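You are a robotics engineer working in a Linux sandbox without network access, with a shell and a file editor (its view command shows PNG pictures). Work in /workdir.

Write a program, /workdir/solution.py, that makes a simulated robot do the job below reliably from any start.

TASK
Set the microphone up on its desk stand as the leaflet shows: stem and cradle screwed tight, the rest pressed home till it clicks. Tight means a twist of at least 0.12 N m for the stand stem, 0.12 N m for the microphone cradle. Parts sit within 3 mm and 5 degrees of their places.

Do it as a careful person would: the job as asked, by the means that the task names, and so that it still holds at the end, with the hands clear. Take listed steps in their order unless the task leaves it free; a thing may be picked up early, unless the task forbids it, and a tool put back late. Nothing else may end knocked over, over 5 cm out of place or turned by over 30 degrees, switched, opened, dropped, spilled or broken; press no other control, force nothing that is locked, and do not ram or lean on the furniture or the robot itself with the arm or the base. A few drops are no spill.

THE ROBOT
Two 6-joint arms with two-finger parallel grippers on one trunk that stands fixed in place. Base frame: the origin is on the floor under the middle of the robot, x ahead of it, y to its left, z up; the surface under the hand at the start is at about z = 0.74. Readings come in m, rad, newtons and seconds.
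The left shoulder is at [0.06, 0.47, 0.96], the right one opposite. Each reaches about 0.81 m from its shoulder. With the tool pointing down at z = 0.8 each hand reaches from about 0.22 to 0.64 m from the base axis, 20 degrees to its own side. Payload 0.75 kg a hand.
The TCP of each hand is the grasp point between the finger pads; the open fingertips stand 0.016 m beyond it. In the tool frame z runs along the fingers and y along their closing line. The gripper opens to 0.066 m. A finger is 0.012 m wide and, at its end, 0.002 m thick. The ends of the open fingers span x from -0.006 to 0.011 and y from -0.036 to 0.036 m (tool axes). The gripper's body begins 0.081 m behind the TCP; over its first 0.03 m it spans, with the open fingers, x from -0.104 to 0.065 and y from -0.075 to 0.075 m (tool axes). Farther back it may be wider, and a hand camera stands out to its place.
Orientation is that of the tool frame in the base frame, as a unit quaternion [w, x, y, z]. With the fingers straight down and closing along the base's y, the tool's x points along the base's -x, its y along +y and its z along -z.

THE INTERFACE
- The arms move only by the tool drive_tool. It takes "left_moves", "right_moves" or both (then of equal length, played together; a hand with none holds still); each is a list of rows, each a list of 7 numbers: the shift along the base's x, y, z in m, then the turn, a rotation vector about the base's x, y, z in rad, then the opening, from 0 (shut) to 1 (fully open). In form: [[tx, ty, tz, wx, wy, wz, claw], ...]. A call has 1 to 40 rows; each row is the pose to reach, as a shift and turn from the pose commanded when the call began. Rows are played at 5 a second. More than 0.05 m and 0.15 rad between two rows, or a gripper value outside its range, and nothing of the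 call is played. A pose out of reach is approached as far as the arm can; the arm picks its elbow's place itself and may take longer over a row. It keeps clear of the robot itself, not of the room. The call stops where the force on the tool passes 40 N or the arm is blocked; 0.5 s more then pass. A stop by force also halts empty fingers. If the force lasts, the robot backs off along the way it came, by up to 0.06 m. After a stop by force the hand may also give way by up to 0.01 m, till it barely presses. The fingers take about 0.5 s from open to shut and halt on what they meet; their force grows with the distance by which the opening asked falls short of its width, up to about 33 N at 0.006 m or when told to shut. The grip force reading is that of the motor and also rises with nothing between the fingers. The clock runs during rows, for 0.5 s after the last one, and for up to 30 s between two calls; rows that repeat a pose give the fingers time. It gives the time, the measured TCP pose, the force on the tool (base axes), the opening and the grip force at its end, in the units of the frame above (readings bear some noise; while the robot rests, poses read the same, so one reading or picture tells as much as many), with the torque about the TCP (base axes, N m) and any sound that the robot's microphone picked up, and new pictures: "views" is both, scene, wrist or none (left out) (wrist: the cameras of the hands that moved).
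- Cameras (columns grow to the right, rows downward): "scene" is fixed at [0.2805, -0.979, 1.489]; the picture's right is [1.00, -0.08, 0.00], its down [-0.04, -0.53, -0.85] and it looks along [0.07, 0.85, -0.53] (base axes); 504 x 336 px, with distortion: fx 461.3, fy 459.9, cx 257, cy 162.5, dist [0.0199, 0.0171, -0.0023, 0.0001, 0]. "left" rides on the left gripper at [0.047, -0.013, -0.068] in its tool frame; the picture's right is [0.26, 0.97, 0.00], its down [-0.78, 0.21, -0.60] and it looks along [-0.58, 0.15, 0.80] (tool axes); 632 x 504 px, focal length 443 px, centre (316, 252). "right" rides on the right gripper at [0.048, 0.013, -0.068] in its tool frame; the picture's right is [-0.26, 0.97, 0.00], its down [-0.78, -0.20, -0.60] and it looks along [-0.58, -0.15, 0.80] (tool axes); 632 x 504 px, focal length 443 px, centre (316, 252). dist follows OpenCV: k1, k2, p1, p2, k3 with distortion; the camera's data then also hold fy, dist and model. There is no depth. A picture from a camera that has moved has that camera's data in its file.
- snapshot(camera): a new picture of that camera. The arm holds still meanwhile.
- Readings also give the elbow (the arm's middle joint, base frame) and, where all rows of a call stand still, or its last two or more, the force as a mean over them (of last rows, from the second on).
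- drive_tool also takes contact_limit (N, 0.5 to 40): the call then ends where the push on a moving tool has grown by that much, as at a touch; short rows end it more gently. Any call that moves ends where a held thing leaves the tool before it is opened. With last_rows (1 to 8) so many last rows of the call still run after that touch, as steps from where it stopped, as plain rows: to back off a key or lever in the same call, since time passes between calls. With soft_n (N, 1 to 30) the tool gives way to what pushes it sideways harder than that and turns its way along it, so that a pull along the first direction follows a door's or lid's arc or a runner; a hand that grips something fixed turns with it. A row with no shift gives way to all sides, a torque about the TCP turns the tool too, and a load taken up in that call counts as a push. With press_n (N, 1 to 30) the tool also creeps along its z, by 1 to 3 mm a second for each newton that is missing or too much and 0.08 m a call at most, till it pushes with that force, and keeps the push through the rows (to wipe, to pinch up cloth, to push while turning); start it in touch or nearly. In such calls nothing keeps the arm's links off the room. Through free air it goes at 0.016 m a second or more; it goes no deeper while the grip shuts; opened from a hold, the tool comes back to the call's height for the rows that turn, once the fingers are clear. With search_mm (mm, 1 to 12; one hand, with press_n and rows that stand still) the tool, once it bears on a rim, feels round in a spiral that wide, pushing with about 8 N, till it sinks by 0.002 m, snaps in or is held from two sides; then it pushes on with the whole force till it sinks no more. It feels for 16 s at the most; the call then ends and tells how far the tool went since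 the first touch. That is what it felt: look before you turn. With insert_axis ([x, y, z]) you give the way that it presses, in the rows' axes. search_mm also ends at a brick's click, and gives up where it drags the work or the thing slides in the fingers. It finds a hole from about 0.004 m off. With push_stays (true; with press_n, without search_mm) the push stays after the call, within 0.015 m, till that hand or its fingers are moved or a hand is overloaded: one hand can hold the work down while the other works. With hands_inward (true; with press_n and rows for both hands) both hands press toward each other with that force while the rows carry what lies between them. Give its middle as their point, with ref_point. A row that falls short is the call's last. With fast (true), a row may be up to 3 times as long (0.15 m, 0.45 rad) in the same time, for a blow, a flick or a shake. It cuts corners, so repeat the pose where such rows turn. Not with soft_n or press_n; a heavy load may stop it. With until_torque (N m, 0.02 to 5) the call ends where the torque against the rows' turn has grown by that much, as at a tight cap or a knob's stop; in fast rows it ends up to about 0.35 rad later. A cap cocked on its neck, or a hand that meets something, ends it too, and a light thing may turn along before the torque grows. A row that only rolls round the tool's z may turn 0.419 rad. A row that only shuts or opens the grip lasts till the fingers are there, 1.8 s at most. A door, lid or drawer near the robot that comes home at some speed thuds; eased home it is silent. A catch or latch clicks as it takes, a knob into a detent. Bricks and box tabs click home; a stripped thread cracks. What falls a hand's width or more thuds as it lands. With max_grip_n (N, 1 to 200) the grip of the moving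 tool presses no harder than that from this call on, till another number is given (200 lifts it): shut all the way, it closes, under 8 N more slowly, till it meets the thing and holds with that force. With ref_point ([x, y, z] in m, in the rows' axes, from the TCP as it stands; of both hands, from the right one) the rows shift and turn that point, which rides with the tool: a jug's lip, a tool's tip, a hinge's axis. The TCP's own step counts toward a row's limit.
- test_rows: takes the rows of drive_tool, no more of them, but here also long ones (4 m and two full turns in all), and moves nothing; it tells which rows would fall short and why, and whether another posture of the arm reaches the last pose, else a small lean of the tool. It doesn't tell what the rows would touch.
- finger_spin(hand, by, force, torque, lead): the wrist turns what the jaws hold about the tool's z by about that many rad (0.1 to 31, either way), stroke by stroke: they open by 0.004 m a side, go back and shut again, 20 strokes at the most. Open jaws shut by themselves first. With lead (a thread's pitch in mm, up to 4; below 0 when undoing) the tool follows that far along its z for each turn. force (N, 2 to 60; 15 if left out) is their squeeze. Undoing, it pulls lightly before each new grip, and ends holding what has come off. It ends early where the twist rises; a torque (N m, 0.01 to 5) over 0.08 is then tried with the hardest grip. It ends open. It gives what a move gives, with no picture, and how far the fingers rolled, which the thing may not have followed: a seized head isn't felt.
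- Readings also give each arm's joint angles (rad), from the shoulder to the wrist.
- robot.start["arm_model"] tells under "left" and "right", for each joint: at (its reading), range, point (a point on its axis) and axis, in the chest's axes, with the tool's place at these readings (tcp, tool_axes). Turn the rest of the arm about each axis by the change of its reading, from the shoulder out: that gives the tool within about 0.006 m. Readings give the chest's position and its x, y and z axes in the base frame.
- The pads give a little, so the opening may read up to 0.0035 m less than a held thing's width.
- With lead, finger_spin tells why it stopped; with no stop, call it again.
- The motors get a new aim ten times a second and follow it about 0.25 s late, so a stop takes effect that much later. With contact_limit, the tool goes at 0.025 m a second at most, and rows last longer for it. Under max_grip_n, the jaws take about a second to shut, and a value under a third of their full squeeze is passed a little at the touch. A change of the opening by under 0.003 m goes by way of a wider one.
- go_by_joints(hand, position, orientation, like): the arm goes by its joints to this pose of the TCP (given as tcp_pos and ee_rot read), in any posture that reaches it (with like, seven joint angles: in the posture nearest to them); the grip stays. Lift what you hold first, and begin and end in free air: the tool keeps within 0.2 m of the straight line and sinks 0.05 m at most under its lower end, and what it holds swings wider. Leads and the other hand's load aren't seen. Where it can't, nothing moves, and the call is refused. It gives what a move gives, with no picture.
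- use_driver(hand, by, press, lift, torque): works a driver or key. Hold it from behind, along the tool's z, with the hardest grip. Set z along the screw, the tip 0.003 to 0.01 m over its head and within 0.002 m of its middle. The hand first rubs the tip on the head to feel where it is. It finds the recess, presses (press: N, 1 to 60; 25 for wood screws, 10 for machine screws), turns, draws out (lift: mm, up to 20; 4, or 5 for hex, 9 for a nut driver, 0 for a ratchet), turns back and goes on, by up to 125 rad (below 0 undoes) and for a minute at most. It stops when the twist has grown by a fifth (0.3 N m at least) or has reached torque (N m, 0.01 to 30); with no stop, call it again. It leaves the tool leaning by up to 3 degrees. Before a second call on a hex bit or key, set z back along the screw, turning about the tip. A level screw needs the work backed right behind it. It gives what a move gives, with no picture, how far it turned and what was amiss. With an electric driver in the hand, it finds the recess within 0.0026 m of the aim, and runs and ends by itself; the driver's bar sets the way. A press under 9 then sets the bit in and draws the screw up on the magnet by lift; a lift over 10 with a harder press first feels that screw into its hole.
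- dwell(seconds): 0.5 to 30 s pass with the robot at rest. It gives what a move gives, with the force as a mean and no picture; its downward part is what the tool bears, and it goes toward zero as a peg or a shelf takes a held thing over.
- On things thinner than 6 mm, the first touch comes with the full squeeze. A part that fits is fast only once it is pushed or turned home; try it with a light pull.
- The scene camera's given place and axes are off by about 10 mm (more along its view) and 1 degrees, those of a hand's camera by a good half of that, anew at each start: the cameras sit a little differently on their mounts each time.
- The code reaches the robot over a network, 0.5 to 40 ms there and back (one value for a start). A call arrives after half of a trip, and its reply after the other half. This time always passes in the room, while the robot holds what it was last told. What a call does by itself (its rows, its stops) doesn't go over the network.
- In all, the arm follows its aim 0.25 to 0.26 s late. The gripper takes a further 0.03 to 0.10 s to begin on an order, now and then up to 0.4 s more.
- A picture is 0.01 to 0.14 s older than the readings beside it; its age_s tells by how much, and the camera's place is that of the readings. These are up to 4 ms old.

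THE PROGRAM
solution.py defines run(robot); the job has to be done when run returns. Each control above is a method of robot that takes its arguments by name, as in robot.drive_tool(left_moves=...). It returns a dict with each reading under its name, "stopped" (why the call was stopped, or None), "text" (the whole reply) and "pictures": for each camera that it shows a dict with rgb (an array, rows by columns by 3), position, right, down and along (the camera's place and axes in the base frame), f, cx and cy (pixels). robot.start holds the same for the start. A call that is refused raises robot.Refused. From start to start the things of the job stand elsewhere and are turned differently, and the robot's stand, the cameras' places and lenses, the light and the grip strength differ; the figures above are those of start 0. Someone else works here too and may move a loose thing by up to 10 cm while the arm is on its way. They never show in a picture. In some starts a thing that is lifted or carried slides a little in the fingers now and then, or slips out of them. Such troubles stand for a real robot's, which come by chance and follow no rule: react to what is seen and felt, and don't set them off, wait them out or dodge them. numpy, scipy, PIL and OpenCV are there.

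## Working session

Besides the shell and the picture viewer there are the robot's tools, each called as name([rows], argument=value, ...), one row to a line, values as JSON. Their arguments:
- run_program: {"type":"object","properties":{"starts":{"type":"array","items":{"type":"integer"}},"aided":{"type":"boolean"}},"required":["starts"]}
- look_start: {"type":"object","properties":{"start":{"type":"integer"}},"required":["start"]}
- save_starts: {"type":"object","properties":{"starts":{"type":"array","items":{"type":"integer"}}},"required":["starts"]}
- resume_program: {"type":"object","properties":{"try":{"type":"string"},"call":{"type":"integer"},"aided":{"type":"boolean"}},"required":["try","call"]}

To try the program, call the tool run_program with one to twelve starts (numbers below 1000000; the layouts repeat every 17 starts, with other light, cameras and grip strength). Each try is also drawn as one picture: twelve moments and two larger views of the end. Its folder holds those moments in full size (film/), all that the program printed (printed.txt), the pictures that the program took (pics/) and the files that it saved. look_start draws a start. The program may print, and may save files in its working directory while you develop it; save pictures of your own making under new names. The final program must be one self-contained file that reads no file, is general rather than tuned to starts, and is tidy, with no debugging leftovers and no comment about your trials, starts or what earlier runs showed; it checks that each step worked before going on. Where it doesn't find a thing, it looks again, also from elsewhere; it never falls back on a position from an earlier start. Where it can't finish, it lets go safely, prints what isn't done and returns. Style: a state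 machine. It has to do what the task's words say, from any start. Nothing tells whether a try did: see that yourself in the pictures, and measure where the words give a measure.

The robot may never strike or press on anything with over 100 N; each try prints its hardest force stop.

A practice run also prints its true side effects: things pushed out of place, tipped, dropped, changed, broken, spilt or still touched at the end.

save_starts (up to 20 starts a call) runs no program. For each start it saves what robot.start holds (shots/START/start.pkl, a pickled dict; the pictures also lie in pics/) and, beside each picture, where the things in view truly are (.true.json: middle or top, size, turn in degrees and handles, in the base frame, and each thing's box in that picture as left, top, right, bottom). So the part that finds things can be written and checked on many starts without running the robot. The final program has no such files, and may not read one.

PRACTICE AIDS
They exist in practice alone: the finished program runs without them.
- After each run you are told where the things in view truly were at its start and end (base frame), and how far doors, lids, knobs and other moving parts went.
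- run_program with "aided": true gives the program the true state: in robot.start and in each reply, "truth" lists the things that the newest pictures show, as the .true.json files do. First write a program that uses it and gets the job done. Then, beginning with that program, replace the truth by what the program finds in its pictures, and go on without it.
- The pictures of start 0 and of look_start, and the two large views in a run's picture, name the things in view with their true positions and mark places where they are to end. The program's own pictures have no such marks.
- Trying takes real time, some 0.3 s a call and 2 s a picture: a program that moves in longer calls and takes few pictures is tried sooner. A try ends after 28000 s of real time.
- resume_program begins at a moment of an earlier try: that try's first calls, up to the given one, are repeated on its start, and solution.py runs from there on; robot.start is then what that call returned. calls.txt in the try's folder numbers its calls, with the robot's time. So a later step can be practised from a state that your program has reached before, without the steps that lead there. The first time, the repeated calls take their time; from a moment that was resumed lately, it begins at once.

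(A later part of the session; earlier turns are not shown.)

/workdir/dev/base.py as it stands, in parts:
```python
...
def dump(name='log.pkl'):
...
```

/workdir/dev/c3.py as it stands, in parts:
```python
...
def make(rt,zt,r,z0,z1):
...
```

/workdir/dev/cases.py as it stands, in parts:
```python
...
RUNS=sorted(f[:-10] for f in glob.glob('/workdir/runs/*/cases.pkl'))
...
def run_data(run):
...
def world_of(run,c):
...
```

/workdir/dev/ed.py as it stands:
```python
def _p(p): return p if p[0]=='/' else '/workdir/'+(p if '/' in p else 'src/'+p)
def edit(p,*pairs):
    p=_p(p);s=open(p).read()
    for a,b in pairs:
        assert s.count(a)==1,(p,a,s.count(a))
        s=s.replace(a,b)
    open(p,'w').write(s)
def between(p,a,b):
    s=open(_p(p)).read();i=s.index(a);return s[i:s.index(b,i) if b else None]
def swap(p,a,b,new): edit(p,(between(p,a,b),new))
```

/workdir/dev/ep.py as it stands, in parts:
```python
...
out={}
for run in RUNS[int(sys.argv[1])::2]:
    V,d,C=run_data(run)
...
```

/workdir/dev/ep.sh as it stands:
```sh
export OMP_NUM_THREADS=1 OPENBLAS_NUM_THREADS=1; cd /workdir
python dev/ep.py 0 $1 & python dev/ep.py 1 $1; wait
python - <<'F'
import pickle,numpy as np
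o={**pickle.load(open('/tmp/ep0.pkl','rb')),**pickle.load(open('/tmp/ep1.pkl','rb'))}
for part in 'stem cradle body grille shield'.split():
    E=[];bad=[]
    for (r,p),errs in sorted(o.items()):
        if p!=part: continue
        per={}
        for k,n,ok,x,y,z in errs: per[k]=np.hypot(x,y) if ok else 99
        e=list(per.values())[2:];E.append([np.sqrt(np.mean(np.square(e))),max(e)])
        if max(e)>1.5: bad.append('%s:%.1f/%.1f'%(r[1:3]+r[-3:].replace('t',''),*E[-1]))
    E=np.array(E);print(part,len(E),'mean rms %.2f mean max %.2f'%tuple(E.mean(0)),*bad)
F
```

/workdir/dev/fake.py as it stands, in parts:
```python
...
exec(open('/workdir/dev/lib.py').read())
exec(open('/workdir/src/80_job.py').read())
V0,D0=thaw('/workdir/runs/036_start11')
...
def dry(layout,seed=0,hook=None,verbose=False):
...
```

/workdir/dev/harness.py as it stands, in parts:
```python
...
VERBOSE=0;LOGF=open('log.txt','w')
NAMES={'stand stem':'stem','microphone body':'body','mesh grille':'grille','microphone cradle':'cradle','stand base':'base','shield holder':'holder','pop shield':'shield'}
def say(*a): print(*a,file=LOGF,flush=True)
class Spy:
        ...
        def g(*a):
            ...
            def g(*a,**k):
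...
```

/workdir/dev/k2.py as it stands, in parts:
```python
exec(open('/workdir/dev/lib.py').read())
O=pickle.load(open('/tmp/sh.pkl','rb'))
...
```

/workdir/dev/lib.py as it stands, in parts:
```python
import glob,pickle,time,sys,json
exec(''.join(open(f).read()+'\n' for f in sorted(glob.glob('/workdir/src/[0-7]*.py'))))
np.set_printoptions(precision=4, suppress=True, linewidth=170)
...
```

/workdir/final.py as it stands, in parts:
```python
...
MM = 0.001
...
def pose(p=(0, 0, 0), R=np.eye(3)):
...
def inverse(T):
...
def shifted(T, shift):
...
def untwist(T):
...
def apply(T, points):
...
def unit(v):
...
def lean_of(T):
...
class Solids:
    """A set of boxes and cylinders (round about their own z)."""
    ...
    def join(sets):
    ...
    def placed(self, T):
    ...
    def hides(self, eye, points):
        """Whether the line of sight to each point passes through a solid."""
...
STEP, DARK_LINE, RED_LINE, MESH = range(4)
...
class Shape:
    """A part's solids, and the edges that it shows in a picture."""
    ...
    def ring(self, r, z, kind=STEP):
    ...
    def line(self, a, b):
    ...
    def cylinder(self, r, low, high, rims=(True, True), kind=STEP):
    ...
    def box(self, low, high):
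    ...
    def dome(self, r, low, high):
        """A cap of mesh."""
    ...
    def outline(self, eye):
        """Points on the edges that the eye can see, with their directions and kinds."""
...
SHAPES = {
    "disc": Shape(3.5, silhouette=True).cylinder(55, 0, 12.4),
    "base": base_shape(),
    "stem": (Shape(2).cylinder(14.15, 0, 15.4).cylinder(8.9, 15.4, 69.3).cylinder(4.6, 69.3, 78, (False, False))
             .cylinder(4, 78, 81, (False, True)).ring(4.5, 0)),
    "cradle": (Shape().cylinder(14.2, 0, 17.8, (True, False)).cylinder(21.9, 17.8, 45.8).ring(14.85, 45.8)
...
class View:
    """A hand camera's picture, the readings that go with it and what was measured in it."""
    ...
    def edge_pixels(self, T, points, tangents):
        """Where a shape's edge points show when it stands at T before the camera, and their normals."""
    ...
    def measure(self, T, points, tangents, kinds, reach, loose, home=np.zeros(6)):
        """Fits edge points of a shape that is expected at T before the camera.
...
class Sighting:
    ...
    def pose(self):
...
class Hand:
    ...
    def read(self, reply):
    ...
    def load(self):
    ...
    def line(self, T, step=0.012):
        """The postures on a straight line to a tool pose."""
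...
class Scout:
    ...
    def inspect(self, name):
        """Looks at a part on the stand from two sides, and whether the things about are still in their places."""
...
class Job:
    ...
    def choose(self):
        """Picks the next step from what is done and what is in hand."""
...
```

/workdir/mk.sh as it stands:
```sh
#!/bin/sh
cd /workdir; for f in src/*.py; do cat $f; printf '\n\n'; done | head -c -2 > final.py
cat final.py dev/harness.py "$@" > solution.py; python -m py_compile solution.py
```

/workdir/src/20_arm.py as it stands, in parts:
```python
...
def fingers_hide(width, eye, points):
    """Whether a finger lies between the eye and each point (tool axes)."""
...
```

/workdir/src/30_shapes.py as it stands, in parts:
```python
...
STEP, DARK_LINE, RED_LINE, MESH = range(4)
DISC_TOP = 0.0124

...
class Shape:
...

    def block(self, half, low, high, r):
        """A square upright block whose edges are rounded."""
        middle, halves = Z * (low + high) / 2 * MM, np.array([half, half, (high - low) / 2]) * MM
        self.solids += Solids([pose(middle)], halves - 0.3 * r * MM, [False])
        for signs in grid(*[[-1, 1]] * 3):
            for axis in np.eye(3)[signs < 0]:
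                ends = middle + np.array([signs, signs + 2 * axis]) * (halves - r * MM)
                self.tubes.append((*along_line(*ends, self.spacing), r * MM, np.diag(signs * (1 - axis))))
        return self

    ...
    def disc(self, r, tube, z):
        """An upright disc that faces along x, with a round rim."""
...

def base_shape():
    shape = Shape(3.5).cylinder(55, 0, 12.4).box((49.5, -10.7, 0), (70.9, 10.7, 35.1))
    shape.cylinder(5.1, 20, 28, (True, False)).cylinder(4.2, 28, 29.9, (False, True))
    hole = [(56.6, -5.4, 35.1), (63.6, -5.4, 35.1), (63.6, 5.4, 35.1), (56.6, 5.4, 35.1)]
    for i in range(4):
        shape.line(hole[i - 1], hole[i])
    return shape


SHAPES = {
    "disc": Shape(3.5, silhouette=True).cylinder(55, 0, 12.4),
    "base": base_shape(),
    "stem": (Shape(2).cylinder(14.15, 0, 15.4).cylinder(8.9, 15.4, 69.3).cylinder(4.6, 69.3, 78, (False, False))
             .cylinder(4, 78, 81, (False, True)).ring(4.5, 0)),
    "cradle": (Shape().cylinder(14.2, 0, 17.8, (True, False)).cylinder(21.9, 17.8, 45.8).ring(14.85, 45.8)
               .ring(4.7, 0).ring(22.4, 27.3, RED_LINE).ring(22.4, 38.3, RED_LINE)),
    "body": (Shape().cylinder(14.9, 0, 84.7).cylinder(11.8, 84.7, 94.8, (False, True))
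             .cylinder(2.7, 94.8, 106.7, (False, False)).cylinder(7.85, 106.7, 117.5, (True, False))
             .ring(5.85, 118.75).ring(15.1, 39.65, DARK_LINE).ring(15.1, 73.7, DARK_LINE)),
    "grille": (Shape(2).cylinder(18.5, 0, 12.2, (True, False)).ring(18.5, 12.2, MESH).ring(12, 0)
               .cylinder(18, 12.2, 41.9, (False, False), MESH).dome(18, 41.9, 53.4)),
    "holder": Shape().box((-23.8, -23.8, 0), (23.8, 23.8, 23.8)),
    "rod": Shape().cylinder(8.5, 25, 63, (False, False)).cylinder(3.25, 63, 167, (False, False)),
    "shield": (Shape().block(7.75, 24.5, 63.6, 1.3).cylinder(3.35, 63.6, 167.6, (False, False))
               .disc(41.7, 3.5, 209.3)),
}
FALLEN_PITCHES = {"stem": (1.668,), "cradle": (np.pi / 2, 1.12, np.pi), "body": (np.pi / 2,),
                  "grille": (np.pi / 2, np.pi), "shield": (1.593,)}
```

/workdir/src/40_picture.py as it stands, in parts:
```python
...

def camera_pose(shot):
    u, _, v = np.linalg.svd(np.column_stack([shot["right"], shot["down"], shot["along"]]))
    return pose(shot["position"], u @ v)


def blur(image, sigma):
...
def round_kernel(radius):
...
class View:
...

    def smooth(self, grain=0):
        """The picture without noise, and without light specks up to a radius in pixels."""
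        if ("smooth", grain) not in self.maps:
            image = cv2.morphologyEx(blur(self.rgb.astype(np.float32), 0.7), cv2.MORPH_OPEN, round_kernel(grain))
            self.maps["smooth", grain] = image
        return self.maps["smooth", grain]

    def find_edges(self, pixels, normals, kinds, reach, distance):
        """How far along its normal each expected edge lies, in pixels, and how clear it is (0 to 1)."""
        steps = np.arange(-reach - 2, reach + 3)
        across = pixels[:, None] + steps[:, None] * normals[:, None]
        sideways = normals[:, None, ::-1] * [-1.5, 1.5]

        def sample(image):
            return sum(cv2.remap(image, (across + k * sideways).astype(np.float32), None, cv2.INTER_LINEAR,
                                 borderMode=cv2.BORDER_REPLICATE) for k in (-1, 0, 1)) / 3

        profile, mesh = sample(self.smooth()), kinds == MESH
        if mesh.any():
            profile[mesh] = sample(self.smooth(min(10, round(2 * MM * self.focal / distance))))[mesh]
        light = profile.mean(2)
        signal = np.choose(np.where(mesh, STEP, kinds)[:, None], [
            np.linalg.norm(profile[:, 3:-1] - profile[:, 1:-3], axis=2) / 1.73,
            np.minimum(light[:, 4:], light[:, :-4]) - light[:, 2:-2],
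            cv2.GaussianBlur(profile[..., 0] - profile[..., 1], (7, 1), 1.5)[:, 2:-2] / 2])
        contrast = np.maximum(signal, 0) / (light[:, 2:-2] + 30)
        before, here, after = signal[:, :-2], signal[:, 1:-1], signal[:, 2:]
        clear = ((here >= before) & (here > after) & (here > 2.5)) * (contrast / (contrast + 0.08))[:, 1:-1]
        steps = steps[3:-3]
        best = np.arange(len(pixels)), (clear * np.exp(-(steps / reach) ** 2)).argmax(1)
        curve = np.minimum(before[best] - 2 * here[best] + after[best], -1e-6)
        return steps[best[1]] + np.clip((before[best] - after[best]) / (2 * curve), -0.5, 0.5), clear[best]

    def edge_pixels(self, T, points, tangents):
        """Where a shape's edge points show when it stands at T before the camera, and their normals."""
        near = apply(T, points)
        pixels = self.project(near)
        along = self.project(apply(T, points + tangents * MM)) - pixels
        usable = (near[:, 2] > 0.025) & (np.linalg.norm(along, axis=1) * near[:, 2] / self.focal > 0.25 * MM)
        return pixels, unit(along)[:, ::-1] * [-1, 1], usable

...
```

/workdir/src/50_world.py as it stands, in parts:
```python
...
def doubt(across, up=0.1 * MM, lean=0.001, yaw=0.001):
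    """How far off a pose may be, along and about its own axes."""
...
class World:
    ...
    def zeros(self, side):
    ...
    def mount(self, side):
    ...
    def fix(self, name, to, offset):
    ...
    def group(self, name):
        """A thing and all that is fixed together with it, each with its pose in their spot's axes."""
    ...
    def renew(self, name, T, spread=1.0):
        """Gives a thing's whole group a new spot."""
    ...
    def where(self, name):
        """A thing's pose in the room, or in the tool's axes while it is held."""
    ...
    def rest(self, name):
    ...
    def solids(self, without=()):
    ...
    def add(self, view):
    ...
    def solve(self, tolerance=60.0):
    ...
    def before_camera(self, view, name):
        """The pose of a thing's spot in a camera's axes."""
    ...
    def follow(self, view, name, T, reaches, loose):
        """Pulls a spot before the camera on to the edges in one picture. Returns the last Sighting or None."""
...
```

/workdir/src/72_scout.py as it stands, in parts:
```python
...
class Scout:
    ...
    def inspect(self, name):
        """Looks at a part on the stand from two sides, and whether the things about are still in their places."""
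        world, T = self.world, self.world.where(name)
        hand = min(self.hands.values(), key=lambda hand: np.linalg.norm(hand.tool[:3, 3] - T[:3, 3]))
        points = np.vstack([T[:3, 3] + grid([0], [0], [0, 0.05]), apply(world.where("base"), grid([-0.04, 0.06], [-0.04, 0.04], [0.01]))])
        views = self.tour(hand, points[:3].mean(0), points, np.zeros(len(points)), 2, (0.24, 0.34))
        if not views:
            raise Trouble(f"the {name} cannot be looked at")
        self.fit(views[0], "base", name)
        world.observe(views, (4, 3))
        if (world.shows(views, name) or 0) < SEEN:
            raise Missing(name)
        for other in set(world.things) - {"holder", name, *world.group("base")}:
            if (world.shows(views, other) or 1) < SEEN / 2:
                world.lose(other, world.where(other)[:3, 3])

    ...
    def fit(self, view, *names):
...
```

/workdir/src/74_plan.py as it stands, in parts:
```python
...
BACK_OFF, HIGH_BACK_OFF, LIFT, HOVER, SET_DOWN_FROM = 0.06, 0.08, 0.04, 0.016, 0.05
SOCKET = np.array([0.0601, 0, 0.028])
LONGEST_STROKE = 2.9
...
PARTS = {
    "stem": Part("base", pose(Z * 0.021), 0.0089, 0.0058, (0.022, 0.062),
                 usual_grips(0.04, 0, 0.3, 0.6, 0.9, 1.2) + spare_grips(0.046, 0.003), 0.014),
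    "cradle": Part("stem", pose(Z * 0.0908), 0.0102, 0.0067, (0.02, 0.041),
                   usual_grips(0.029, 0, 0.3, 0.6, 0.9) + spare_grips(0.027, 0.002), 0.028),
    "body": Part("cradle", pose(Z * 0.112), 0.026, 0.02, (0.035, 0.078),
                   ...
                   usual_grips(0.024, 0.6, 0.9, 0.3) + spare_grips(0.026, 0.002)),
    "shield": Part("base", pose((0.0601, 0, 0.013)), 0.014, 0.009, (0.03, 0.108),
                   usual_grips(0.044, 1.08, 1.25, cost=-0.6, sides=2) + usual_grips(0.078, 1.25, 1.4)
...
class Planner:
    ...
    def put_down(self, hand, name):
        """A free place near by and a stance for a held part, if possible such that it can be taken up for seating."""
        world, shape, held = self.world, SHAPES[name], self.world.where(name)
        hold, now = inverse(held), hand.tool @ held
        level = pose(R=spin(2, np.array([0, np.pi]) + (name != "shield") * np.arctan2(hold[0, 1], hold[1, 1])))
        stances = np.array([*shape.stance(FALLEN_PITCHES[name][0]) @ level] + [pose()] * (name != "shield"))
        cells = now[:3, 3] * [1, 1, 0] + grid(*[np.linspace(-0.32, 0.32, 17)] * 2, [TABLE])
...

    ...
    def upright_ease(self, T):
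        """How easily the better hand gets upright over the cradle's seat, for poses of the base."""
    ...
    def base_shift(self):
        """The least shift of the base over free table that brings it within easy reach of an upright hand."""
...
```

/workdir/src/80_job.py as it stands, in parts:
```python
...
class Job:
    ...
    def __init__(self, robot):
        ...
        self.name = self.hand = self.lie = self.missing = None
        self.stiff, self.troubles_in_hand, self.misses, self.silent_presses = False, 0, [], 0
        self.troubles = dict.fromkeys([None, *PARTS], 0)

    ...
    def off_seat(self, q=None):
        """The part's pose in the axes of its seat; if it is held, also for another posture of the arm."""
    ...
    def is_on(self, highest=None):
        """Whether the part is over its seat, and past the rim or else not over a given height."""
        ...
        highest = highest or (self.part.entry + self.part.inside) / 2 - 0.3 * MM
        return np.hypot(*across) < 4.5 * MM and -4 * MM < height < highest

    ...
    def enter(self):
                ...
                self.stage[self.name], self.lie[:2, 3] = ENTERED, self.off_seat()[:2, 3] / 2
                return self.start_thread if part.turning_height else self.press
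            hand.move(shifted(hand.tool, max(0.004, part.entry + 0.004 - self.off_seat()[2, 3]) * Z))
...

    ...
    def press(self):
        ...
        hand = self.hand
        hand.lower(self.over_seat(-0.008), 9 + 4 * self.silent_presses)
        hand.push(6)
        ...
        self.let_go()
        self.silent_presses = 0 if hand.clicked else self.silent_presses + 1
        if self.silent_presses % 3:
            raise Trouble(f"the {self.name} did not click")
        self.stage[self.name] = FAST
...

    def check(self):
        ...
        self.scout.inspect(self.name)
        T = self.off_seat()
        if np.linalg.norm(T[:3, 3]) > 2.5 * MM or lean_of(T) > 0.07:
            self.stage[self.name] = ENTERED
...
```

```bash
cd /workdir && python - <<'EOF'
import json,glob
j=json.load(open(glob.glob('shots/0/pics/*scene.true.json')[0]));j=j if isinstance(j,list) else j['things']
for t in j:
    if t['name'] in('stand stem','microphone body','mesh grille','microphone cradle'): print(t['name'],t['size'],t['foot_top_z'])
exec(open('/workdir/dev/ed.py').read())
swap('40_picture.py','    def smooth(self','    def edge_pixels','''    def smooth(self, grain=0):
        """The picture in linear light, without noise and without light specks up to a radius in pixels."""
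        if ("smooth", grain) not in self.maps:
            image = blur(self.rgb.astype(np.float32) ** GAMMA, 0.7)
            self.maps["smooth", grain] = cv2.morphologyEx(image, cv2.MORPH_OPEN, round_kernel(grain))
        return self.maps["smooth", grain]

    def find_edges(self, pixels, normals, kinds, reach, distance):
        """How far along its normal each expected edge lies, in pixels, and how clear it is (0 to 1).

        A step is located in linear light, where blur does not shift it.
        """
        steps = np.arange(-reach - 2, reach + 3)
        across = pixels[:, None] + steps[:, None] * normals[:, None]
        sideways = normals[:, None, ::-1] * [-1.5, 1.5]

        def sample(image):
            return sum(cv2.remap(image, (across + k * sideways).astype(np.float32), None, cv2.INTER_LINEAR,
                                 borderMode=cv2.BORDER_REPLICATE) for k in (-1, 0, 1)) / 3

        def slope(profile):
            return np.linalg.norm(profile[:, 3:-1] - profile[:, 1:-3], axis=2) / 1.73

        linear, mesh = sample(self.smooth()), kinds == MESH
        if mesh.any():
            linear[mesh] = sample(self.smooth(min(10, round(2 * MM * self.focal / distance))))[mesh]
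        profile, kinds = linear ** (1 / GAMMA), np.where(mesh, STEP, kinds)[:, None]
        light = profile.mean(2)
        signal = np.choose(kinds, [slope(profile), np.minimum(light[:, 4:], light[:, :-4]) - light[:, 2:-2],
                                   cv2.GaussianBlur(profile[..., 0] - profile[..., 1], (7, 1), 1.5)[:, 2:-2] / 2])
        contrast = (signal > 2.5) * signal / (light[:, 2:-2] + 30)
        signal = np.where(kinds == STEP, slope(linear), signal)
        before, here, after = signal[:, :-2], signal[:, 1:-1], signal[:, 2:]
        clear = ((here >= before) & (here > after)) * (contrast / (contrast + 0.08))[:, 1:-1]
        steps = steps[3:-3]
        best = np.arange(len(pixels)), (clear * np.exp(-(steps / reach) ** 2)).argmax(1)
        curve = np.minimum(before[best] - 2 * here[best] + after[best], -1e-6)
        return steps[best[1]] + np.clip((before[best] - after[best]) / (2 * curve), -0.5, 0.5), clear[best]

''')
edit('40_picture.py',('def camera_pose','GAMMA = 2.2\n\n\ndef camera_pose'))
EOF
export OMP_NUM_THREADS=1 OPENBLAS_NUM_THREADS=1; python dev/k3.py 1 | head -3
cat > dev/k4.py <<'EOF'
# collects views of all parts with their recorded fits
exec(open('/workdir/dev/cases.py').read())
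out={};rng=np.random.default_rng(0);pics={}
for run in RUNS:
    if '045' not in run and '044' not in run: continue
    V,d,C=run_data(run);seen=set()
    for c in C:
        key=c['name'],c['state'],c['part']
        if not c['ok'] or (key in seen and c['state']!='pick') or c['name']=='shield' or rng.random()>(.45 if c['name']=='base' else .8): continue
        seen.add(key);w,v=world_of(run,c);n=c['name'];T=c['seen']@w.things[n][1];g=w.group(n)
        others=Solids.join(SHAPES[o].solids.placed((c['seen'] if o in g else w.before_camera(v,o))@off) for o,(s,off) in w.things.items() if o!=n and s.side in(None,v.side))
        out.setdefault(n,[]).append(dict(run=run[-11:],k=c['k'],state=c['state'],part=c['part'],rest=w.rest(n),T=T,others=(others.frames,others.halves,others.rounds),v=dict(side=v.side,q=v.q,width=v.width,on_tool=v.on_tool,rgb=v.rgb,focal=v.focal),mount=w.mount(v.side)))
for n,o in out.items(): pickle.dump(o,open('/tmp/sh_%s.pkl'%n,'wb'));print(n,len(o))
EOF
python dev/k4.py
```

```text
stand stem [0.028, 0.028, 0.081] [0.74, 0.821]
microphone cradle [0.044, 0.043, 0.046] [0.74, 0.786]
microphone body [0.03, 0.029, 0.119] [0.74, 0.859]
mesh grille [0.036, 0.036, 0.052] [0.74, 0.792]
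22 q0.553 {'hy': '7.97±0.03', 'r': '1.97±0.15', 'rod': '3.48±0.02', 'py': '4.99±0.02'}
10 q0.552 {'hy': '7.96±0.05', 'r': '2.02±0.17', 'rod': '3.51±0.02', 'py': '4.98±0.04'}
14 q0.513 {'hx': '7.85±0.08', 'hy': '7.83±0.06', 'rod': '3.46±0.03', 'R': '41.83±0.39', 'tube': '3.85±0.24', 'zc': '209.34±0.46', 'z1': '64.36±0.24'}
base 153
stem 105
cradle 101
body 92
grille 90
```

```bash
cd /workdir && cat > dev/k5.py <<'EOF'
exec(open('/workdir/dev/lib.py').read())
from scipy.spatial import cKDTree
def base(R=55,h=12.4,x0=49.5,x1=70.9,y=10.7,top=35.1,sr=5.1,s0=20,s1=28,tr=4.2,s2=29.9,h0=56.6,h1=63.6,hy=5.4):
    shape = Shape(3.5).cylinder(R, 0, h).box((x0, -y, 0), (x1, y, top))
    shape.cylinder(sr, s0, s1, (True, False)).cylinder(tr, s1, s2, (False, True))
    hole = [(h0, -hy, top), (h1, -hy, top), (h1, hy, top), (h0, hy, top)]
    for i in range(4): shape.line(hole[i - 1], hole[i])
    return shape
def stem(r0=14.15,z1=15.4,r1=8.9,z2=69.3,r2=4.6,z3=78,r3=4,H=81): return Shape(2).cylinder(r0, 0, z1).cylinder(r1, z1, z2).cylinder(r2, z2, z3, (False, False)).cylinder(r3, z3, H, (False, True)).ring(4.5, 0)
def cradle(r0=14.2,z1=17.8,r1=21.9,H=45.8,ri=14.85,rr=22.4,a=27.3,b=38.3): return Shape().cylinder(r0, 0, z1, (True, False)).cylinder(r1, z1, H).ring(ri, H).ring(4.7, 0).ring(rr, a, RED_LINE).ring(rr, b, RED_LINE)
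def body(r0=14.9,z1=84.7,r1=11.8,z2=94.8,r2=2.7,z3=106.7,r3=7.85,z4=117.5,r4=5.85,rl=15.1,a=39.65,b=73.7,H=118.75): return Shape().cylinder(r0, 0, z1).cylinder(r1, z1, z2, (False, True)).cylinder(r2, z2, z3, (False, False)).cylinder(r3, z3, z4, (True, False)).ring(r4, H).ring(rl, a, DARK_LINE).ring(rl, b, DARK_LINE)
def grille(r0=18.5,z1=12.2,r1=18,z2=41.9,H=53.4): return Shape(2).cylinder(r0, 0, z1, (True, False)).ring(r0, z1, MESH).ring(12, 0).cylinder(r1, z1, z2, (False, False), MESH).dome(r1, z2, H)
import inspect
name=sys.argv[1];make=globals()[name];p={k:v.default for k,v in inspect.signature(make).parameters.items()};fixed=eval('dict(%s)'%sys.argv[2]);p.update(fixed);free=[k for k in p if k not in fixed]
O=pickle.load(open('/tmp/sh_%s.pkl'%name,'rb'))
for o in O:
    v=View.__new__(View);v.__dict__.update(o['v']);v.size=np.array([632,504]);v.centre=np.array([315.5,251.5]);v.maps={};v.open_pixels=np.ones((504,632),bool);o['view']=v;o['others']=Solids(*o['others'])
def pts(sh,o,T):
    p,t,k=sh.outline(inverse(T)[:3,3]);m=o['mount'];near=apply(T,p);ok=~(fingers_hide(o['view'].width,m[:3,3],apply(m,near))|o['others'].hides(np.zeros(3),near));return p[ok],t[ok],k[ok]
for it in range(6):
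    sh=make(**p);alt=[make(**{**p,f:p[f]+.02}) for f in free];Hs=np.eye(len(free))*4;gs=np.zeros(len(free));qs=[];ds=[]
    for o in O:
        v=o['view'];T=o.get('T2',o['T']);loose=doubt(.005,.005,.01,.01)
        for reach in ((5,3) if it==0 else (3,)):
            s=v.measure(T,*pts(sh,o,T),reach,loose,untwist(inverse(T)@o['T']));T=s.pose if s else T
        if not s or s.count<30: continue
        o['T2']=T;P,t,k=pts(sh,o,T);px,n,u=v.edge_pixels(T,P,t);u&=((px>4)&(px<v.size-5)).all(1);P,px,n,k=P[u],px[u],n[u],k[u];near=apply(T,P)
        off,cl=v.find_edges(px,n,k,4,near[:,2].mean());w=cl/(1+(off/1.)**2)**2;qs.append(w.mean());ds.append((np.linalg.norm(T[:3,3])-np.linalg.norm(o['T'][:3,3]))*1e3);v.maps={}
        sl=(np.c_[n,-(n*near[:,:2]).sum(1)/near[:,2]]*v.focal/near[:,2:])@T[:3,:3];J=[*sl.T,*np.cross(P,sl).T]
        for a in alt:
            Q=a.outline(inverse(T)[:3,3])[0];d=Q[cKDTree(Q).query(P)[1]]-P;d[np.linalg.norm(d,axis=1)>1e-4]=0;J.append((d*sl).sum(1)/.02)
        J=np.array(J).T;H=J.T@(J*w[:,None]);H[:6,:6]+=np.diag(loose**-2);g=J.T@(w*off);K=H[6:,:6]@np.linalg.inv(H[:6,:6])
        Hs+=H[6:,6:]-K@H[:6,6:];gs+=g[6:]-K@g[:6]
    for f,x in zip(free,np.linalg.solve(Hs,gs)): p[f]+=1.4*x
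    if it in(0,5): print(name,len(qs),'q%.3f depth %.2f'%(np.mean(qs),np.mean(ds)),' '.join('%s=%.2f(%.0f)'%(f,p[f],s*100) for f,s in zip(free,np.sqrt(np.diag(np.linalg.inv(Hs))))),flush=True)
EOF
export OMP_NUM_THREADS=1 OPENBLAS_NUM_THREADS=1
(python dev/k5.py base R=55; python dev/k5.py stem H=81) > /tmp/o1 2>&1 & (python dev/k5.py cradle r1=22; python dev/k5.py body r0=15; python dev/k5.py grille r0=18.5) > /tmp/o2 2>&1; wait; cat /tmp/o1 /tmp/o2
```

```text
base 111 q0.632 depth -0.27 h=11.96(8) x0=49.51(4) x1=70.84(4) y=10.76(2) top=34.66(8) sr=5.05(4) s0=19.61(15) s1=28.00(50) tr=4.10(4) s2=29.65(13) h0=56.53(5) h1=63.81(7) hy=5.59(4)
base 110 q0.680 depth -2.38 h=10.04(6) x0=49.55(3) x1=70.83(4) y=10.80(2) top=32.62(7) sr=5.04(4) s0=17.83(13) s1=28.00(50) tr=3.98(3) s2=28.06(11) h0=56.52(5) h1=63.86(5) hy=5.62(3)
stem 105 q0.421 depth -0.18 r0=14.12(1) z1=15.53(3) r1=8.94(1) z2=69.35(2) r2=4.64(2) z3=78.00(50) r3=3.98(1)
stem 105 q0.445 depth -0.22 r0=14.08(1) z1=15.58(3) r1=8.95(1) z2=69.43(2) r2=4.85(1) z3=78.00(50) r3=3.98(1)
cradle 101 q0.401 depth 0.00 r0=14.47(3) z1=17.90(5) H=46.00(6) ri=14.86(2) rr=22.39(1) a=27.26(6) b=38.31(6)
cradle 101 q0.456 depth 0.33 r0=14.52(2) z1=18.01(4) H=45.98(4) ri=14.85(2) rr=22.35(1) a=27.14(4) b=38.16(4)
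body 92 q0.474 depth 0.11 z1=84.14(14) r1=11.91(1) z2=94.30(14) r2=2.88(2) z3=106.13(14) r3=7.92(1) z4=117.50(50) r4=5.90(6) rl=15.11(11) a=39.10(14) b=73.13(14) H=118.22(15)
body 92 q0.453 depth -0.96 z1=83.36(11) r1=12.01(1) z2=92.95(11) r2=2.96(1) z3=104.91(11) r3=7.97(1) z4=117.50(50) r4=5.89(18) rl=15.12(12) a=38.40(11) b=72.34(11) H=117.29(12)
grille 90 q0.464 depth -0.03 z1=12.10(2) r1=17.98(1) z2=41.67(6) H=53.11(4)
grille 90 q0.477 depth -0.48 z1=12.10(1) r1=17.99(1) z2=41.65(6) H=52.95(3)
```

```bash
cd /workdir && cat > /tmp/e.py <<'EOF'
exec(open('/workdir/dev/ed.py').read())
edit('dev/lib.py',("import glob,pickle,time,sys,json","import glob,pickle,time,sys,json,os"),("glob.glob('/workdir/src/[0-7]*.py')","glob.glob(os.environ.get('SRC','/workdir/src')+'/[0-7]*.py')"))
edit('dev/ep.py',("for run in RUNS[int","for run in [r for r in RUNS if r[-11:-8]>=os.environ.get('FROM','044')][int"))
edit('30_shapes.py',('DISC_TOP = 0.0124','DISC_TOP = 0.013'),
('''    def block(self, half, low, high, r):
        """A square upright block whose edges are rounded."""
        middle, halves = Z * (low + high) / 2 * MM, np.array([half, half, (high - low) / 2]) * MM
''','''    def block(self, depth, width, low, high, r):
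        """An upright block whose edges are rounded."""
        middle, halves = Z * (low + high) / 2 * MM, np.array([depth, width, high - low]) / 2 * MM
'''))
swap('30_shapes.py','def base_shape','FALLEN_PITCHES','''def base_shape():
    shape = Shape(3.5).cylinder(55, 3, 13).box((49.5, -10.8, 3), (70.8, 10.8, 35.6))
    shape.cylinder(5.05, 20.8, 29, (True, False)).cylinder(4, 29, 31, (False, True))
    hole = [(56.5, -5.6, 35.6), (63.8, -5.6, 35.6), (63.8, 5.6, 35.6), (56.5, 5.6, 35.6)]
    for i in range(4):
        shape.line(hole[i - 1], hole[i])
    return shape


SHAPES = {
    "disc": Shape(3.5, silhouette=True).cylinder(55, 3, 13),
    "base": base_shape(),
    "stem": (Shape(2).cylinder(14.1, 0, 15.6).cylinder(8.95, 15.6, 69.4).cylinder(4.85, 69.4, 78, (False, False))
             .cylinder(4, 78, 81, (False, True)).ring(4.5, 0)),
    "cradle": (Shape().cylinder(14.5, 0, 18, (True, False)).cylinder(22, 18, 46).ring(14.85, 46)
               .ring(4.7, 0).ring(22.35, 27.15, RED_LINE).ring(22.35, 38.15, RED_LINE)),
    "body": (Shape().cylinder(15, 0, 84.7).cylinder(12, 84.7, 94.6, (False, True))
             .cylinder(3, 94.6, 106.5, (False, False)).cylinder(8, 106.5, 117.5, (True, False))
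             .ring(5.9, 118.8).ring(15.1, 39.7, DARK_LINE).ring(15.1, 73.7, DARK_LINE)),
    "grille": (Shape(2).cylinder(18.5, 0, 12.1, (True, False)).ring(18.5, 12.1, MESH).ring(12, 0)
               .cylinder(18, 12.1, 41.7, (False, False), MESH).dome(18, 41.7, 53)),
    "holder": Shape().box((-23.9, -23.9, 0), (23.9, 23.9, 23.9)),
    "rod": Shape().cylinder(8.7, 24, 64, (False, False)).cylinder(3.5, 64, 167, (False, False)),
    "shield": (Shape().block(6, 10, 8, 26, 0.5).block(15.95, 15.95, 24, 64, 2)
               .cylinder(3.5, 64, 167, (False, False)).disc(41.9, 3.9, 209.2)),
}
''')
edit('74_plan.py',('pose(Z * 0.021)','pose(Z * 0.0208)'),('pose((0.0601, 0, 0.013))','pose((0.06015, 0, 0.0124))'),('SOCKET = np.array([0.0601,','SOCKET = np.array([0.06015,'))
open('/workdir/dev/ep.sh','w').write('''export OMP_NUM_THREADS=1 OPENBLAS_NUM_THREADS=1; cd /workdir
python dev/ep.py 0 $1 & python dev/ep.py 1 $1; wait
python - <<'F'
import pickle,numpy as np
o={**pickle.load(open('/tmp/ep0.pkl','rb')),**pickle.load(open('/tmp/ep1.pkl','rb'))}
for part in 'stem cradle body grille shield'.split():
    E=[];N=[];fail=0
    for (r,p),errs in sorted(o.items()):
        if p!=part or (r,p)==('044_start34','shield'): continue
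        per={k:(x,y,z) for k,n,ok,x,y,z in errs};fail+=sum(not e[2] for e in errs)
        e=np.array(list(per.values())[2:]);E.append([*e.mean(0)[:2],e[-1,2]]);N.append(r[2]+r[-2:])
    E=np.array(E);print(part,len(E),'fail',fail,'mean',E.mean(0).round(2),'sd',E.std(0).round(2),*['%s(%.1f %.1f)'%(n,*e[:2]) for n,e in zip(N,E) if np.hypot(*e[:2])>1.2])
F
''')
EOF
python /tmp/e.py; time SRC=/workdir/bak/src_k sh dev/ep.sh; sh dev/ep.sh
```

```text
stem 17 fail 0 mean [-0.04 -0.1   5.33] sd [0.43 0.45 0.33]
cradle 17 fail 0 mean [-0.1  -0.11  5.87] sd [0.39 0.37 0.34]
body 17 fail 0 mean [ 0.35  0.09 16.79] sd [0.4  0.42 1.13] 548(1.4 0.6)
grille 17 fail 0 mean [ 0.39 -0.02 19.29] sd [0.41 0.62 1.34] 441(0.3 1.5) 545(-0.0 -1.5) 549(1.3 0.1)
shield 13 fail 0 mean [ 1.02 -0.1   5.25] sd [1.26 0.27 1.9 ] 437(1.5 0.1) 542(1.9 -0.5) 546(1.6 -0.5) 547(4.7 0.3) 549(1.4 -0.1)
stem 17 fail 0 mean [-0.07 -0.09  5.84] sd [0.42 0.47 0.3 ]
cradle 17 fail 0 mean [-0.4  -0.1   5.74] sd [0.36 0.37 0.33]
body 17 fail 0 mean [ 0.44  0.05 16.94] sd [0.42 0.42 1.11] 548(1.4 0.7)
grille 17 fail 0 mean [ 1.01 -0.04 19.79] sd [0.41 0.65 1.38] 432(1.5 0.1) 437(1.0 -0.8) 439(1.6 -0.4) 441(1.0 1.6) 544(1.3 -0.6) 545(0.7 -1.5) 546(1.2 -0.2) 549(1.8 0.1)
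shield 13 fail 0 mean [ 0.14 -0.11  5.87] sd [0.69 0.21 2.06] 437(1.4 -0.1) 547(1.8 0.0)
real	3m22.477s
user	5m41.225s
sys	0m1.335s
```

```bash
cd /workdir && cat > dev/k6.py <<'EOF'
# views of parts as members of the base's group, far views
exec(open('/workdir/dev/cases.py').read())
out={}
for run in RUNS:
    if '045' not in run and '044' not in run: continue
    V,d,C=run_data(run)
    for c in C:
        if not c['ok'] or c['name']!='base' or c['state']!='check': continue
        w,v=world_of(run,c);p=c['part'];w.things={n:t for n,t in w.things.items()}
        for n in w.group('base'):
            if n!='base': w.fix(n,'base',PARTS[n].seat)
        if p!='shield': w.fix(p,'base',PARTS[p].seat)
        s=w.follow(v,'base',c['seen'],(5,4,3,3),doubt(.002,.002,.006,.02));v.maps={};g=w.group('base')
        for n in g:
            others=Solids.join(SHAPES[o].solids.placed((s.pose if o in g else w.before_camera(v,o))@off) for o,(sp,off) in w.things.items() if o!=n)
            out.setdefault(n,[]).append(dict(T=s.pose@g[n],others=(others.frames,others.halves,others.rounds),v=dict(side=v.side,q=v.q,width=v.width,on_tool=v.on_tool,rgb=v.rgb,focal=v.focal),mount=w.mount(v.side)))
for n,o in out.items(): pickle.dump(o,open('/tmp/sg_%s.pkl'%n,'wb'));print(n,len(o))
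EOF
export OMP_NUM_THREADS=1 OPENBLAS_NUM_THREADS=1; python dev/k6.py
sed -e "s#/tmp/sh_#/tmp/sg_#; s/loose=doubt(.005,.005,.01,.01)/loose=doubt(.00015,.00003,.001,.001)/; s/(5,3) if it==0 else (3,)/(3,)/; s/J=np.array(J).T;H=/J=np.array(J).T;H=/; s/if it in(0,5)/if it==5/" dev/k5.py > dev/k7.py
(python dev/k7.py stem z3=78; python dev/k7.py cradle '') > /tmp/o1 2>&1 & (python dev/k7.py body z4=117.5; python dev/k7.py grille '') > /tmp/o2 2>&1; wait; cat /tmp/o1 /tmp/o2
```

```text
base 83
stem 83
cradle 66
body 48
grille 31
stem 82 q0.480 depth 0.01 r0=14.36(2) z1=15.04(5) r1=8.82(2) z2=69.37(10) r2=5.01(8) r3=3.91(6) H=80.77(12)
cradle 66 q0.473 depth 0.01 r0=14.47(3) z1=18.26(6) r1=22.12(1) H=45.79(4) ri=15.20(4) rr=22.44(3) a=27.42(5) b=38.40(5)
body 39 q0.481 depth -0.00 r0=15.00(2) z1=84.59(6) r1=11.67(5) z2=94.38(6) r2=2.93(7) z3=106.58(8) r3=7.95(6) r4=5.91(7) rl=15.00(7) a=39.12(9) b=73.48(9) H=118.72(7)
grille 17 q0.522 depth -0.01 r0=18.38(5) z1=11.93(8) r1=18.00(4) z2=41.51(24) H=53.22(17)
```

```bash
cd /workdir && for s in 42 43 46 48; do awk '/enter shield/{f=1} /check shield/{f=0} f' runs/045_start$s/log.txt | grep -E "follow|==|snap" | sed 's/ *follow //; s/Fz //; s/off//' | tr '\n' ';' | cut -c1-1100; echo; echo; done
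```

```text
== 439 t778 enter shield right;F0.2 3.0 [ 0.3  0.4 13.4];F0.2 7.6 [ 0.7  0.8 12.7];F2.2 9.8 [ 1.   0.6 12.2];F0.2 3.1 [-0.7  0.3 16.3];F0.2 6.2 [-0.4 -0.  14.5];F0.2 6.7 [-0.7  0.5 14.3];F2.2 11.2 [ 0.   1.2 13.5];F0.2 3.2 [-0.4  0.3 16.8];F0.2 3.9 [ 0.4 -0.2 15.5];F0.2 2.5 [-0.1  0.8 14.8];F2.2 2.9 [ 2.5 -0.7  9.7];F0.2 2.8 [ 2.  -0.7  6.2];== 464 t806 press shield right;F0.2 2.3 [ 1.3 -0.4  4. ];F0.2 3.2 [ 1.4 -0.1  2.3];F0.2 3.2 [1.5 0.1 0.3];F0.2 7.1 [ 1.7  0.2 -0.8];  ! 469 None snap;F0.2 6.9 [ 1.4 -0.1 -1.2];


== 427 t758 enter shield right;F0.2 2.6 [ 0.5  0.5 15. ];F0.2 4.1 [-0.8 -0.  12.9];F0.2 5.7 [-1.4  0.6 12. ];F2.2 8.6 [-1.2  0.7 11.8];F0.2 2.5 [-0.9 -0.  15.8];F0.2 5.3 [-1.3  0.4 14. ];F0.2 8.3 [-1.7  1.3 14.1];F2.2 9.5 [-1.5  1.2 14. ];F0.2 3.0 [ 0.8  0.4 16.4];F0.2 4.4 [ 1.2 -0.8 12.4];F0.2 4.8 [-1.1  0.9 10.8];F0.2 3.3 [-1.   0.9 10. ];F2.2 1.7 [ 1.  -1.4  3.8];== 458 t792 press shield right;F0.2 4.4 [ 0.6 -1.  -0.1];  ! 460 None snap;F0.2 6.5 [-0.4  0.  -1. ];


== 393 t711 enter shield right;F0.2 4.1 [ 0.3 -0.8 15.2];F0.2 8.2 [ 0.3 -0.  13.3];F0.2 9.4 [ 0.3  0.4 13.3];F2.2 11.2 [ 0.6 -0.  12.3];F0.2 10.0 [ 0.9 -0.2 12.1];F2.2 12.0 [ 0.8 -0.1 12.1];F0.2 4.4 [-1.1 -1.2 14.3];F0.2 7.9 [-1.9  0.1 14.3];F2.2 10.7 [-1.9  0.2 13.8];F0.2 2.0 [-1.9  0.8 14.7];F0.2 5.2 [-2.   1.  14.3];F2.2 8.9 [-1.9  1.2 14.1];F0.2 3.3 [ 2.2  1.6 16.8];F2.2 4.8 [ 3.   0.2 13.7];F0.2 4.8 [ 0.9  0.4 12.6];F0.2 3.6 [ 0.3  0.1 12. ];F2.2 3.5 [ 1.4 -0.8  9.4];F0.2 3.3 [ 0.8 -0.7  7.4];F0.2 3.4 [ 1.  -0.6  5.6];== 445 t767 press shield right;F0.2 -3.6 [ 2.3 -0.7  1. ];F0.2 4.9 [ 2.1 -0.4  0.8];  ! 448 None snap;F2.2 5.4 [ 2.7 -0.7 -1.6];


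== 421 t716 enter shield right;F0.2 5.1 [-1.2  0.2 14.3];F0.2 5.7 [-1.5  0.3 14.3];F2.2 8.9 [-1.7  0.3 14.1];F0.2 1.7 [ 0.6  0.9 13.2];F0.2 3.4 [-0.2  1.4 13.1];F2.2 8.1 [-0.2  1.1 12.9];F0.2 2.9 [-0.7  1.3 18.7];F2.2 5.6 [ 1.5  0.4 13.1];F0.2 2.3 [-1.8  2.  13.4];F2.2 5.7 [-1.6  2.2 13.4];F0.2 3.0 [-2.   1.5 16.8];F0.2 1.4 [-1.6  1.  14.3];F0.2 3.4 [-1.4  0.6 12.8];F0.2 5.0 [-1.6  0.5 12.8];F2.2 7.4 [-1.6  0.9 12.9];F0.2 2.1 [ 1.1  0.5 18.6];F2.2 2.4 [ 3.6 -0.8 12.1];F0.2 6.3 [ 2.5  1.4 11.1];F2.2 2.9 [3.8 0.5 6.4];F0.2 2.9 [-2.2 -0.  15.6];F0.2 2.6 [-2.2  0.6 13.5];F0.2 4.8 [-2.1  0.7 13.4];F2.2 7.9 [-1.9  0.8 13.2];F0.2 3.1 [-0.  -1.3 15.9];F0.2 2.2 [-0.3 -1.5 15.1];F2.2 5.4 [-0.2 -1.9 13.5];F0.2 4.1 [-0.7 -0.9 13.5];F2.2 7.6 [-0.6 -0.9 13.4];F0.2 -1.0 [ 3.9 -1.6 12.8];F0.2 2.7 [ 3.6 -0.1 10.9];F0.2 3.4 [3.6 0.4 9.3];F0.2 3.6 [3.6 0.4 7.8];F0.2 3.2 [3.7 0.6 6.9];== 522 t821 press shield right;F0.2 4.9 [3.8 0.5 4.4];F0.2 5.1 [3.2 0.5 1.9];F0.2 5.3 [ 2.9  0.6 -0.3];  ! 526 None snap;F0.2 7.6 [ 3.3  0.2 -2.5];
```

```bash
cd /workdir && cat > /tmp/e.py <<'EOF'
exec(open('/workdir/dev/ed.py').read())
edit('30_shapes.py',('cylinder(18.5, 0, 12.1, (True, False)).ring(18.5, 12.1, MESH)','cylinder(18.45, 0, 12.1, (True, False)).ring(18.45, 12.1, MESH)'))
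edit('74_plan.py',('0.0089, 0.0058','0.0095, 0.0063'),('0.014, 0.009,','0.0148, 0.0096,'))
edit('72_scout.py',('''        self.fit(views[0], "base", name)
        world.observe''','''        on_base = inverse(world.where("base")) @ T
        self.fit(views[0], "base")
        world.renew(name, world.where("base") @ on_base)
        self.fit(views[0], name)
        world.observe'''))
edit('80_job.py',('< 4.5 * MM and','< 7 * MM and'),
('''        self.stiff, self.troubles_in_hand, self.misses, self.silent_presses = False, 0, [], 0
''','''        self.stiff, self.troubles_in_hand, self.misses = False, 0, []
        self.presses, self.has_clicked = 0, False
'''),
('''                return self.start_thread if part''','''                self.presses, self.has_clicked = 0, False
                return self.start_thread if part'''),
('9 + 4 * self.silent_presses','9 + 4 * min(self.presses, 2)'),
('''        self.silent_presses = 0 if hand.clicked else self.silent_presses + 1
        if self.silent_presses % 3:
''','''        self.presses, self.has_clicked = self.presses + 1, self.has_clicked or hand.clicked
        if not self.has_clicked and self.presses < 3:
'''),
('''        T = self.off_seat()
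        if np.linalg.norm(T[:3, 3]) > 2.5 * MM or lean_of(T) > 0.07:''','''        if not self.is_on(2.5 * MM) or lean_of(self.off_seat()) > 0.07:'''))
EOF
python /tmp/e.py; ./mk.sh; python - <<'EOF'
import pickle,glob,numpy as np
for f in sorted(glob.glob('/workdir/runs/04[45]*/cases.pkl')):
    C=[c for c in pickle.load(open(f,'rb')) if c['name']=='base' and c['ok']];out=[];last=None;p0=C[0]['after']
    for c,n in zip(C,C[1:]+[None]):
        if n is None or (n['state'],n['part'])!=(c['state'],c['part']):
            d=(c['after'][:2,3]-(p0 if last is None else last)[:2,3])*1e3
            if np.hypot(*d)>2.5: out.append('%s/%s(%.0f %.0f)'%(c['state'][:5],c['part'][:2],*d))
            last=c['after']
    print(f[-21:-10],*out,'total %.0f'%(np.linalg.norm((last-p0)[:2,3])*1e3))
EOF
```

```text
044_start32 draw_/st(-32 -29) screw/cr(-4 -2) total 48
044_start33 draw_/st(-7 -11) carry/st(-1 2) screw/st(0 -3) total 15
044_start34 screw/cr(-4 4) total 7
044_start35 screw/cr(-1 3) total 7
044_start36 check/st(-2 3) total 6
044_start37 draw_/st(-8 -6) screw/cr(-18 -3) total 29
044_start39 screw/st(-3 -3) screw/cr(1 -10) check/cr(-0 -3) check/sh(2 2) total 13
044_start40 draw_/st(-6 -7) screw/st(-1 -4) screw/cr(-3 -3) check/cr(1 -3) total 17
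044_start41 draw_/st(-8 -10) screw/cr(-0 -3) total 14
045_start42 check/st(-2 4) total 6
045_start43 total 2
045_start44 check/st(-1 -2) total 7
045_start45 total 1
045_start46 screw/st(-2 3) screw/cr(-4 4) total 12
045_start47 screw/st(-0 3) carry/sh(-1 3) total 3
045_start48 screw/st(-2 3) total 3
045_start49 draw_/st(-30 -29) carry/st(-0 3) screw/st(-1 -4) screw/cr(-5 -5) total 51
```

```bash
cd /workdir && cat > /tmp/t.py <<'EOF'
__name__='x';exec(open('/workdir/dev/fake.py').read())
def hook(job,n,rng,notes):
    if n=='draw_base_near':
        s=job.planner.base_shift();T=job.world.where('base');print(T[:2,3],s,job.planner.upright_ease(shifted(T,np.arange(0,.051,.005)[:,None]*unit(s))).round(2),file=sys.stderr);raise SystemExit
for L in (3,6,7,15,16):
    try: dry(L,0,hook)
    except SystemExit: pass
EOF
python /tmp/t.py
```

```text
[ 0.49 -0.07] [-0.01  -0.005  0.   ] [0.12 0.36 0.57 0.74 0.9  1.   1.   1.   1.   1.   1.  ]
[ 0.44 -0.02] [-0.01 -0.01  0.  ] [0.02 0.29 0.51 0.7  0.87 1.   1.   1.   1.   1.   1.  ]
[ 0.44 -0.02] [-0.01 -0.01  0.  ] [0.02 0.29 0.51 0.7  0.87 1.   1.   1.   1.   1.   1.  ]
[ 0.49 -0.02] [-0.03 -0.03  0.  ] [-1.   -1.   -1.   -1.   -1.   -1.   -0.24  0.11  0.37  0.58  0.76]
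[ 0.44 -0.02] [-0.01 -0.01  0.  ] [0.02 0.29 0.51 0.7  0.87 1.   1.   1.   1.   1.   1.  ]
```

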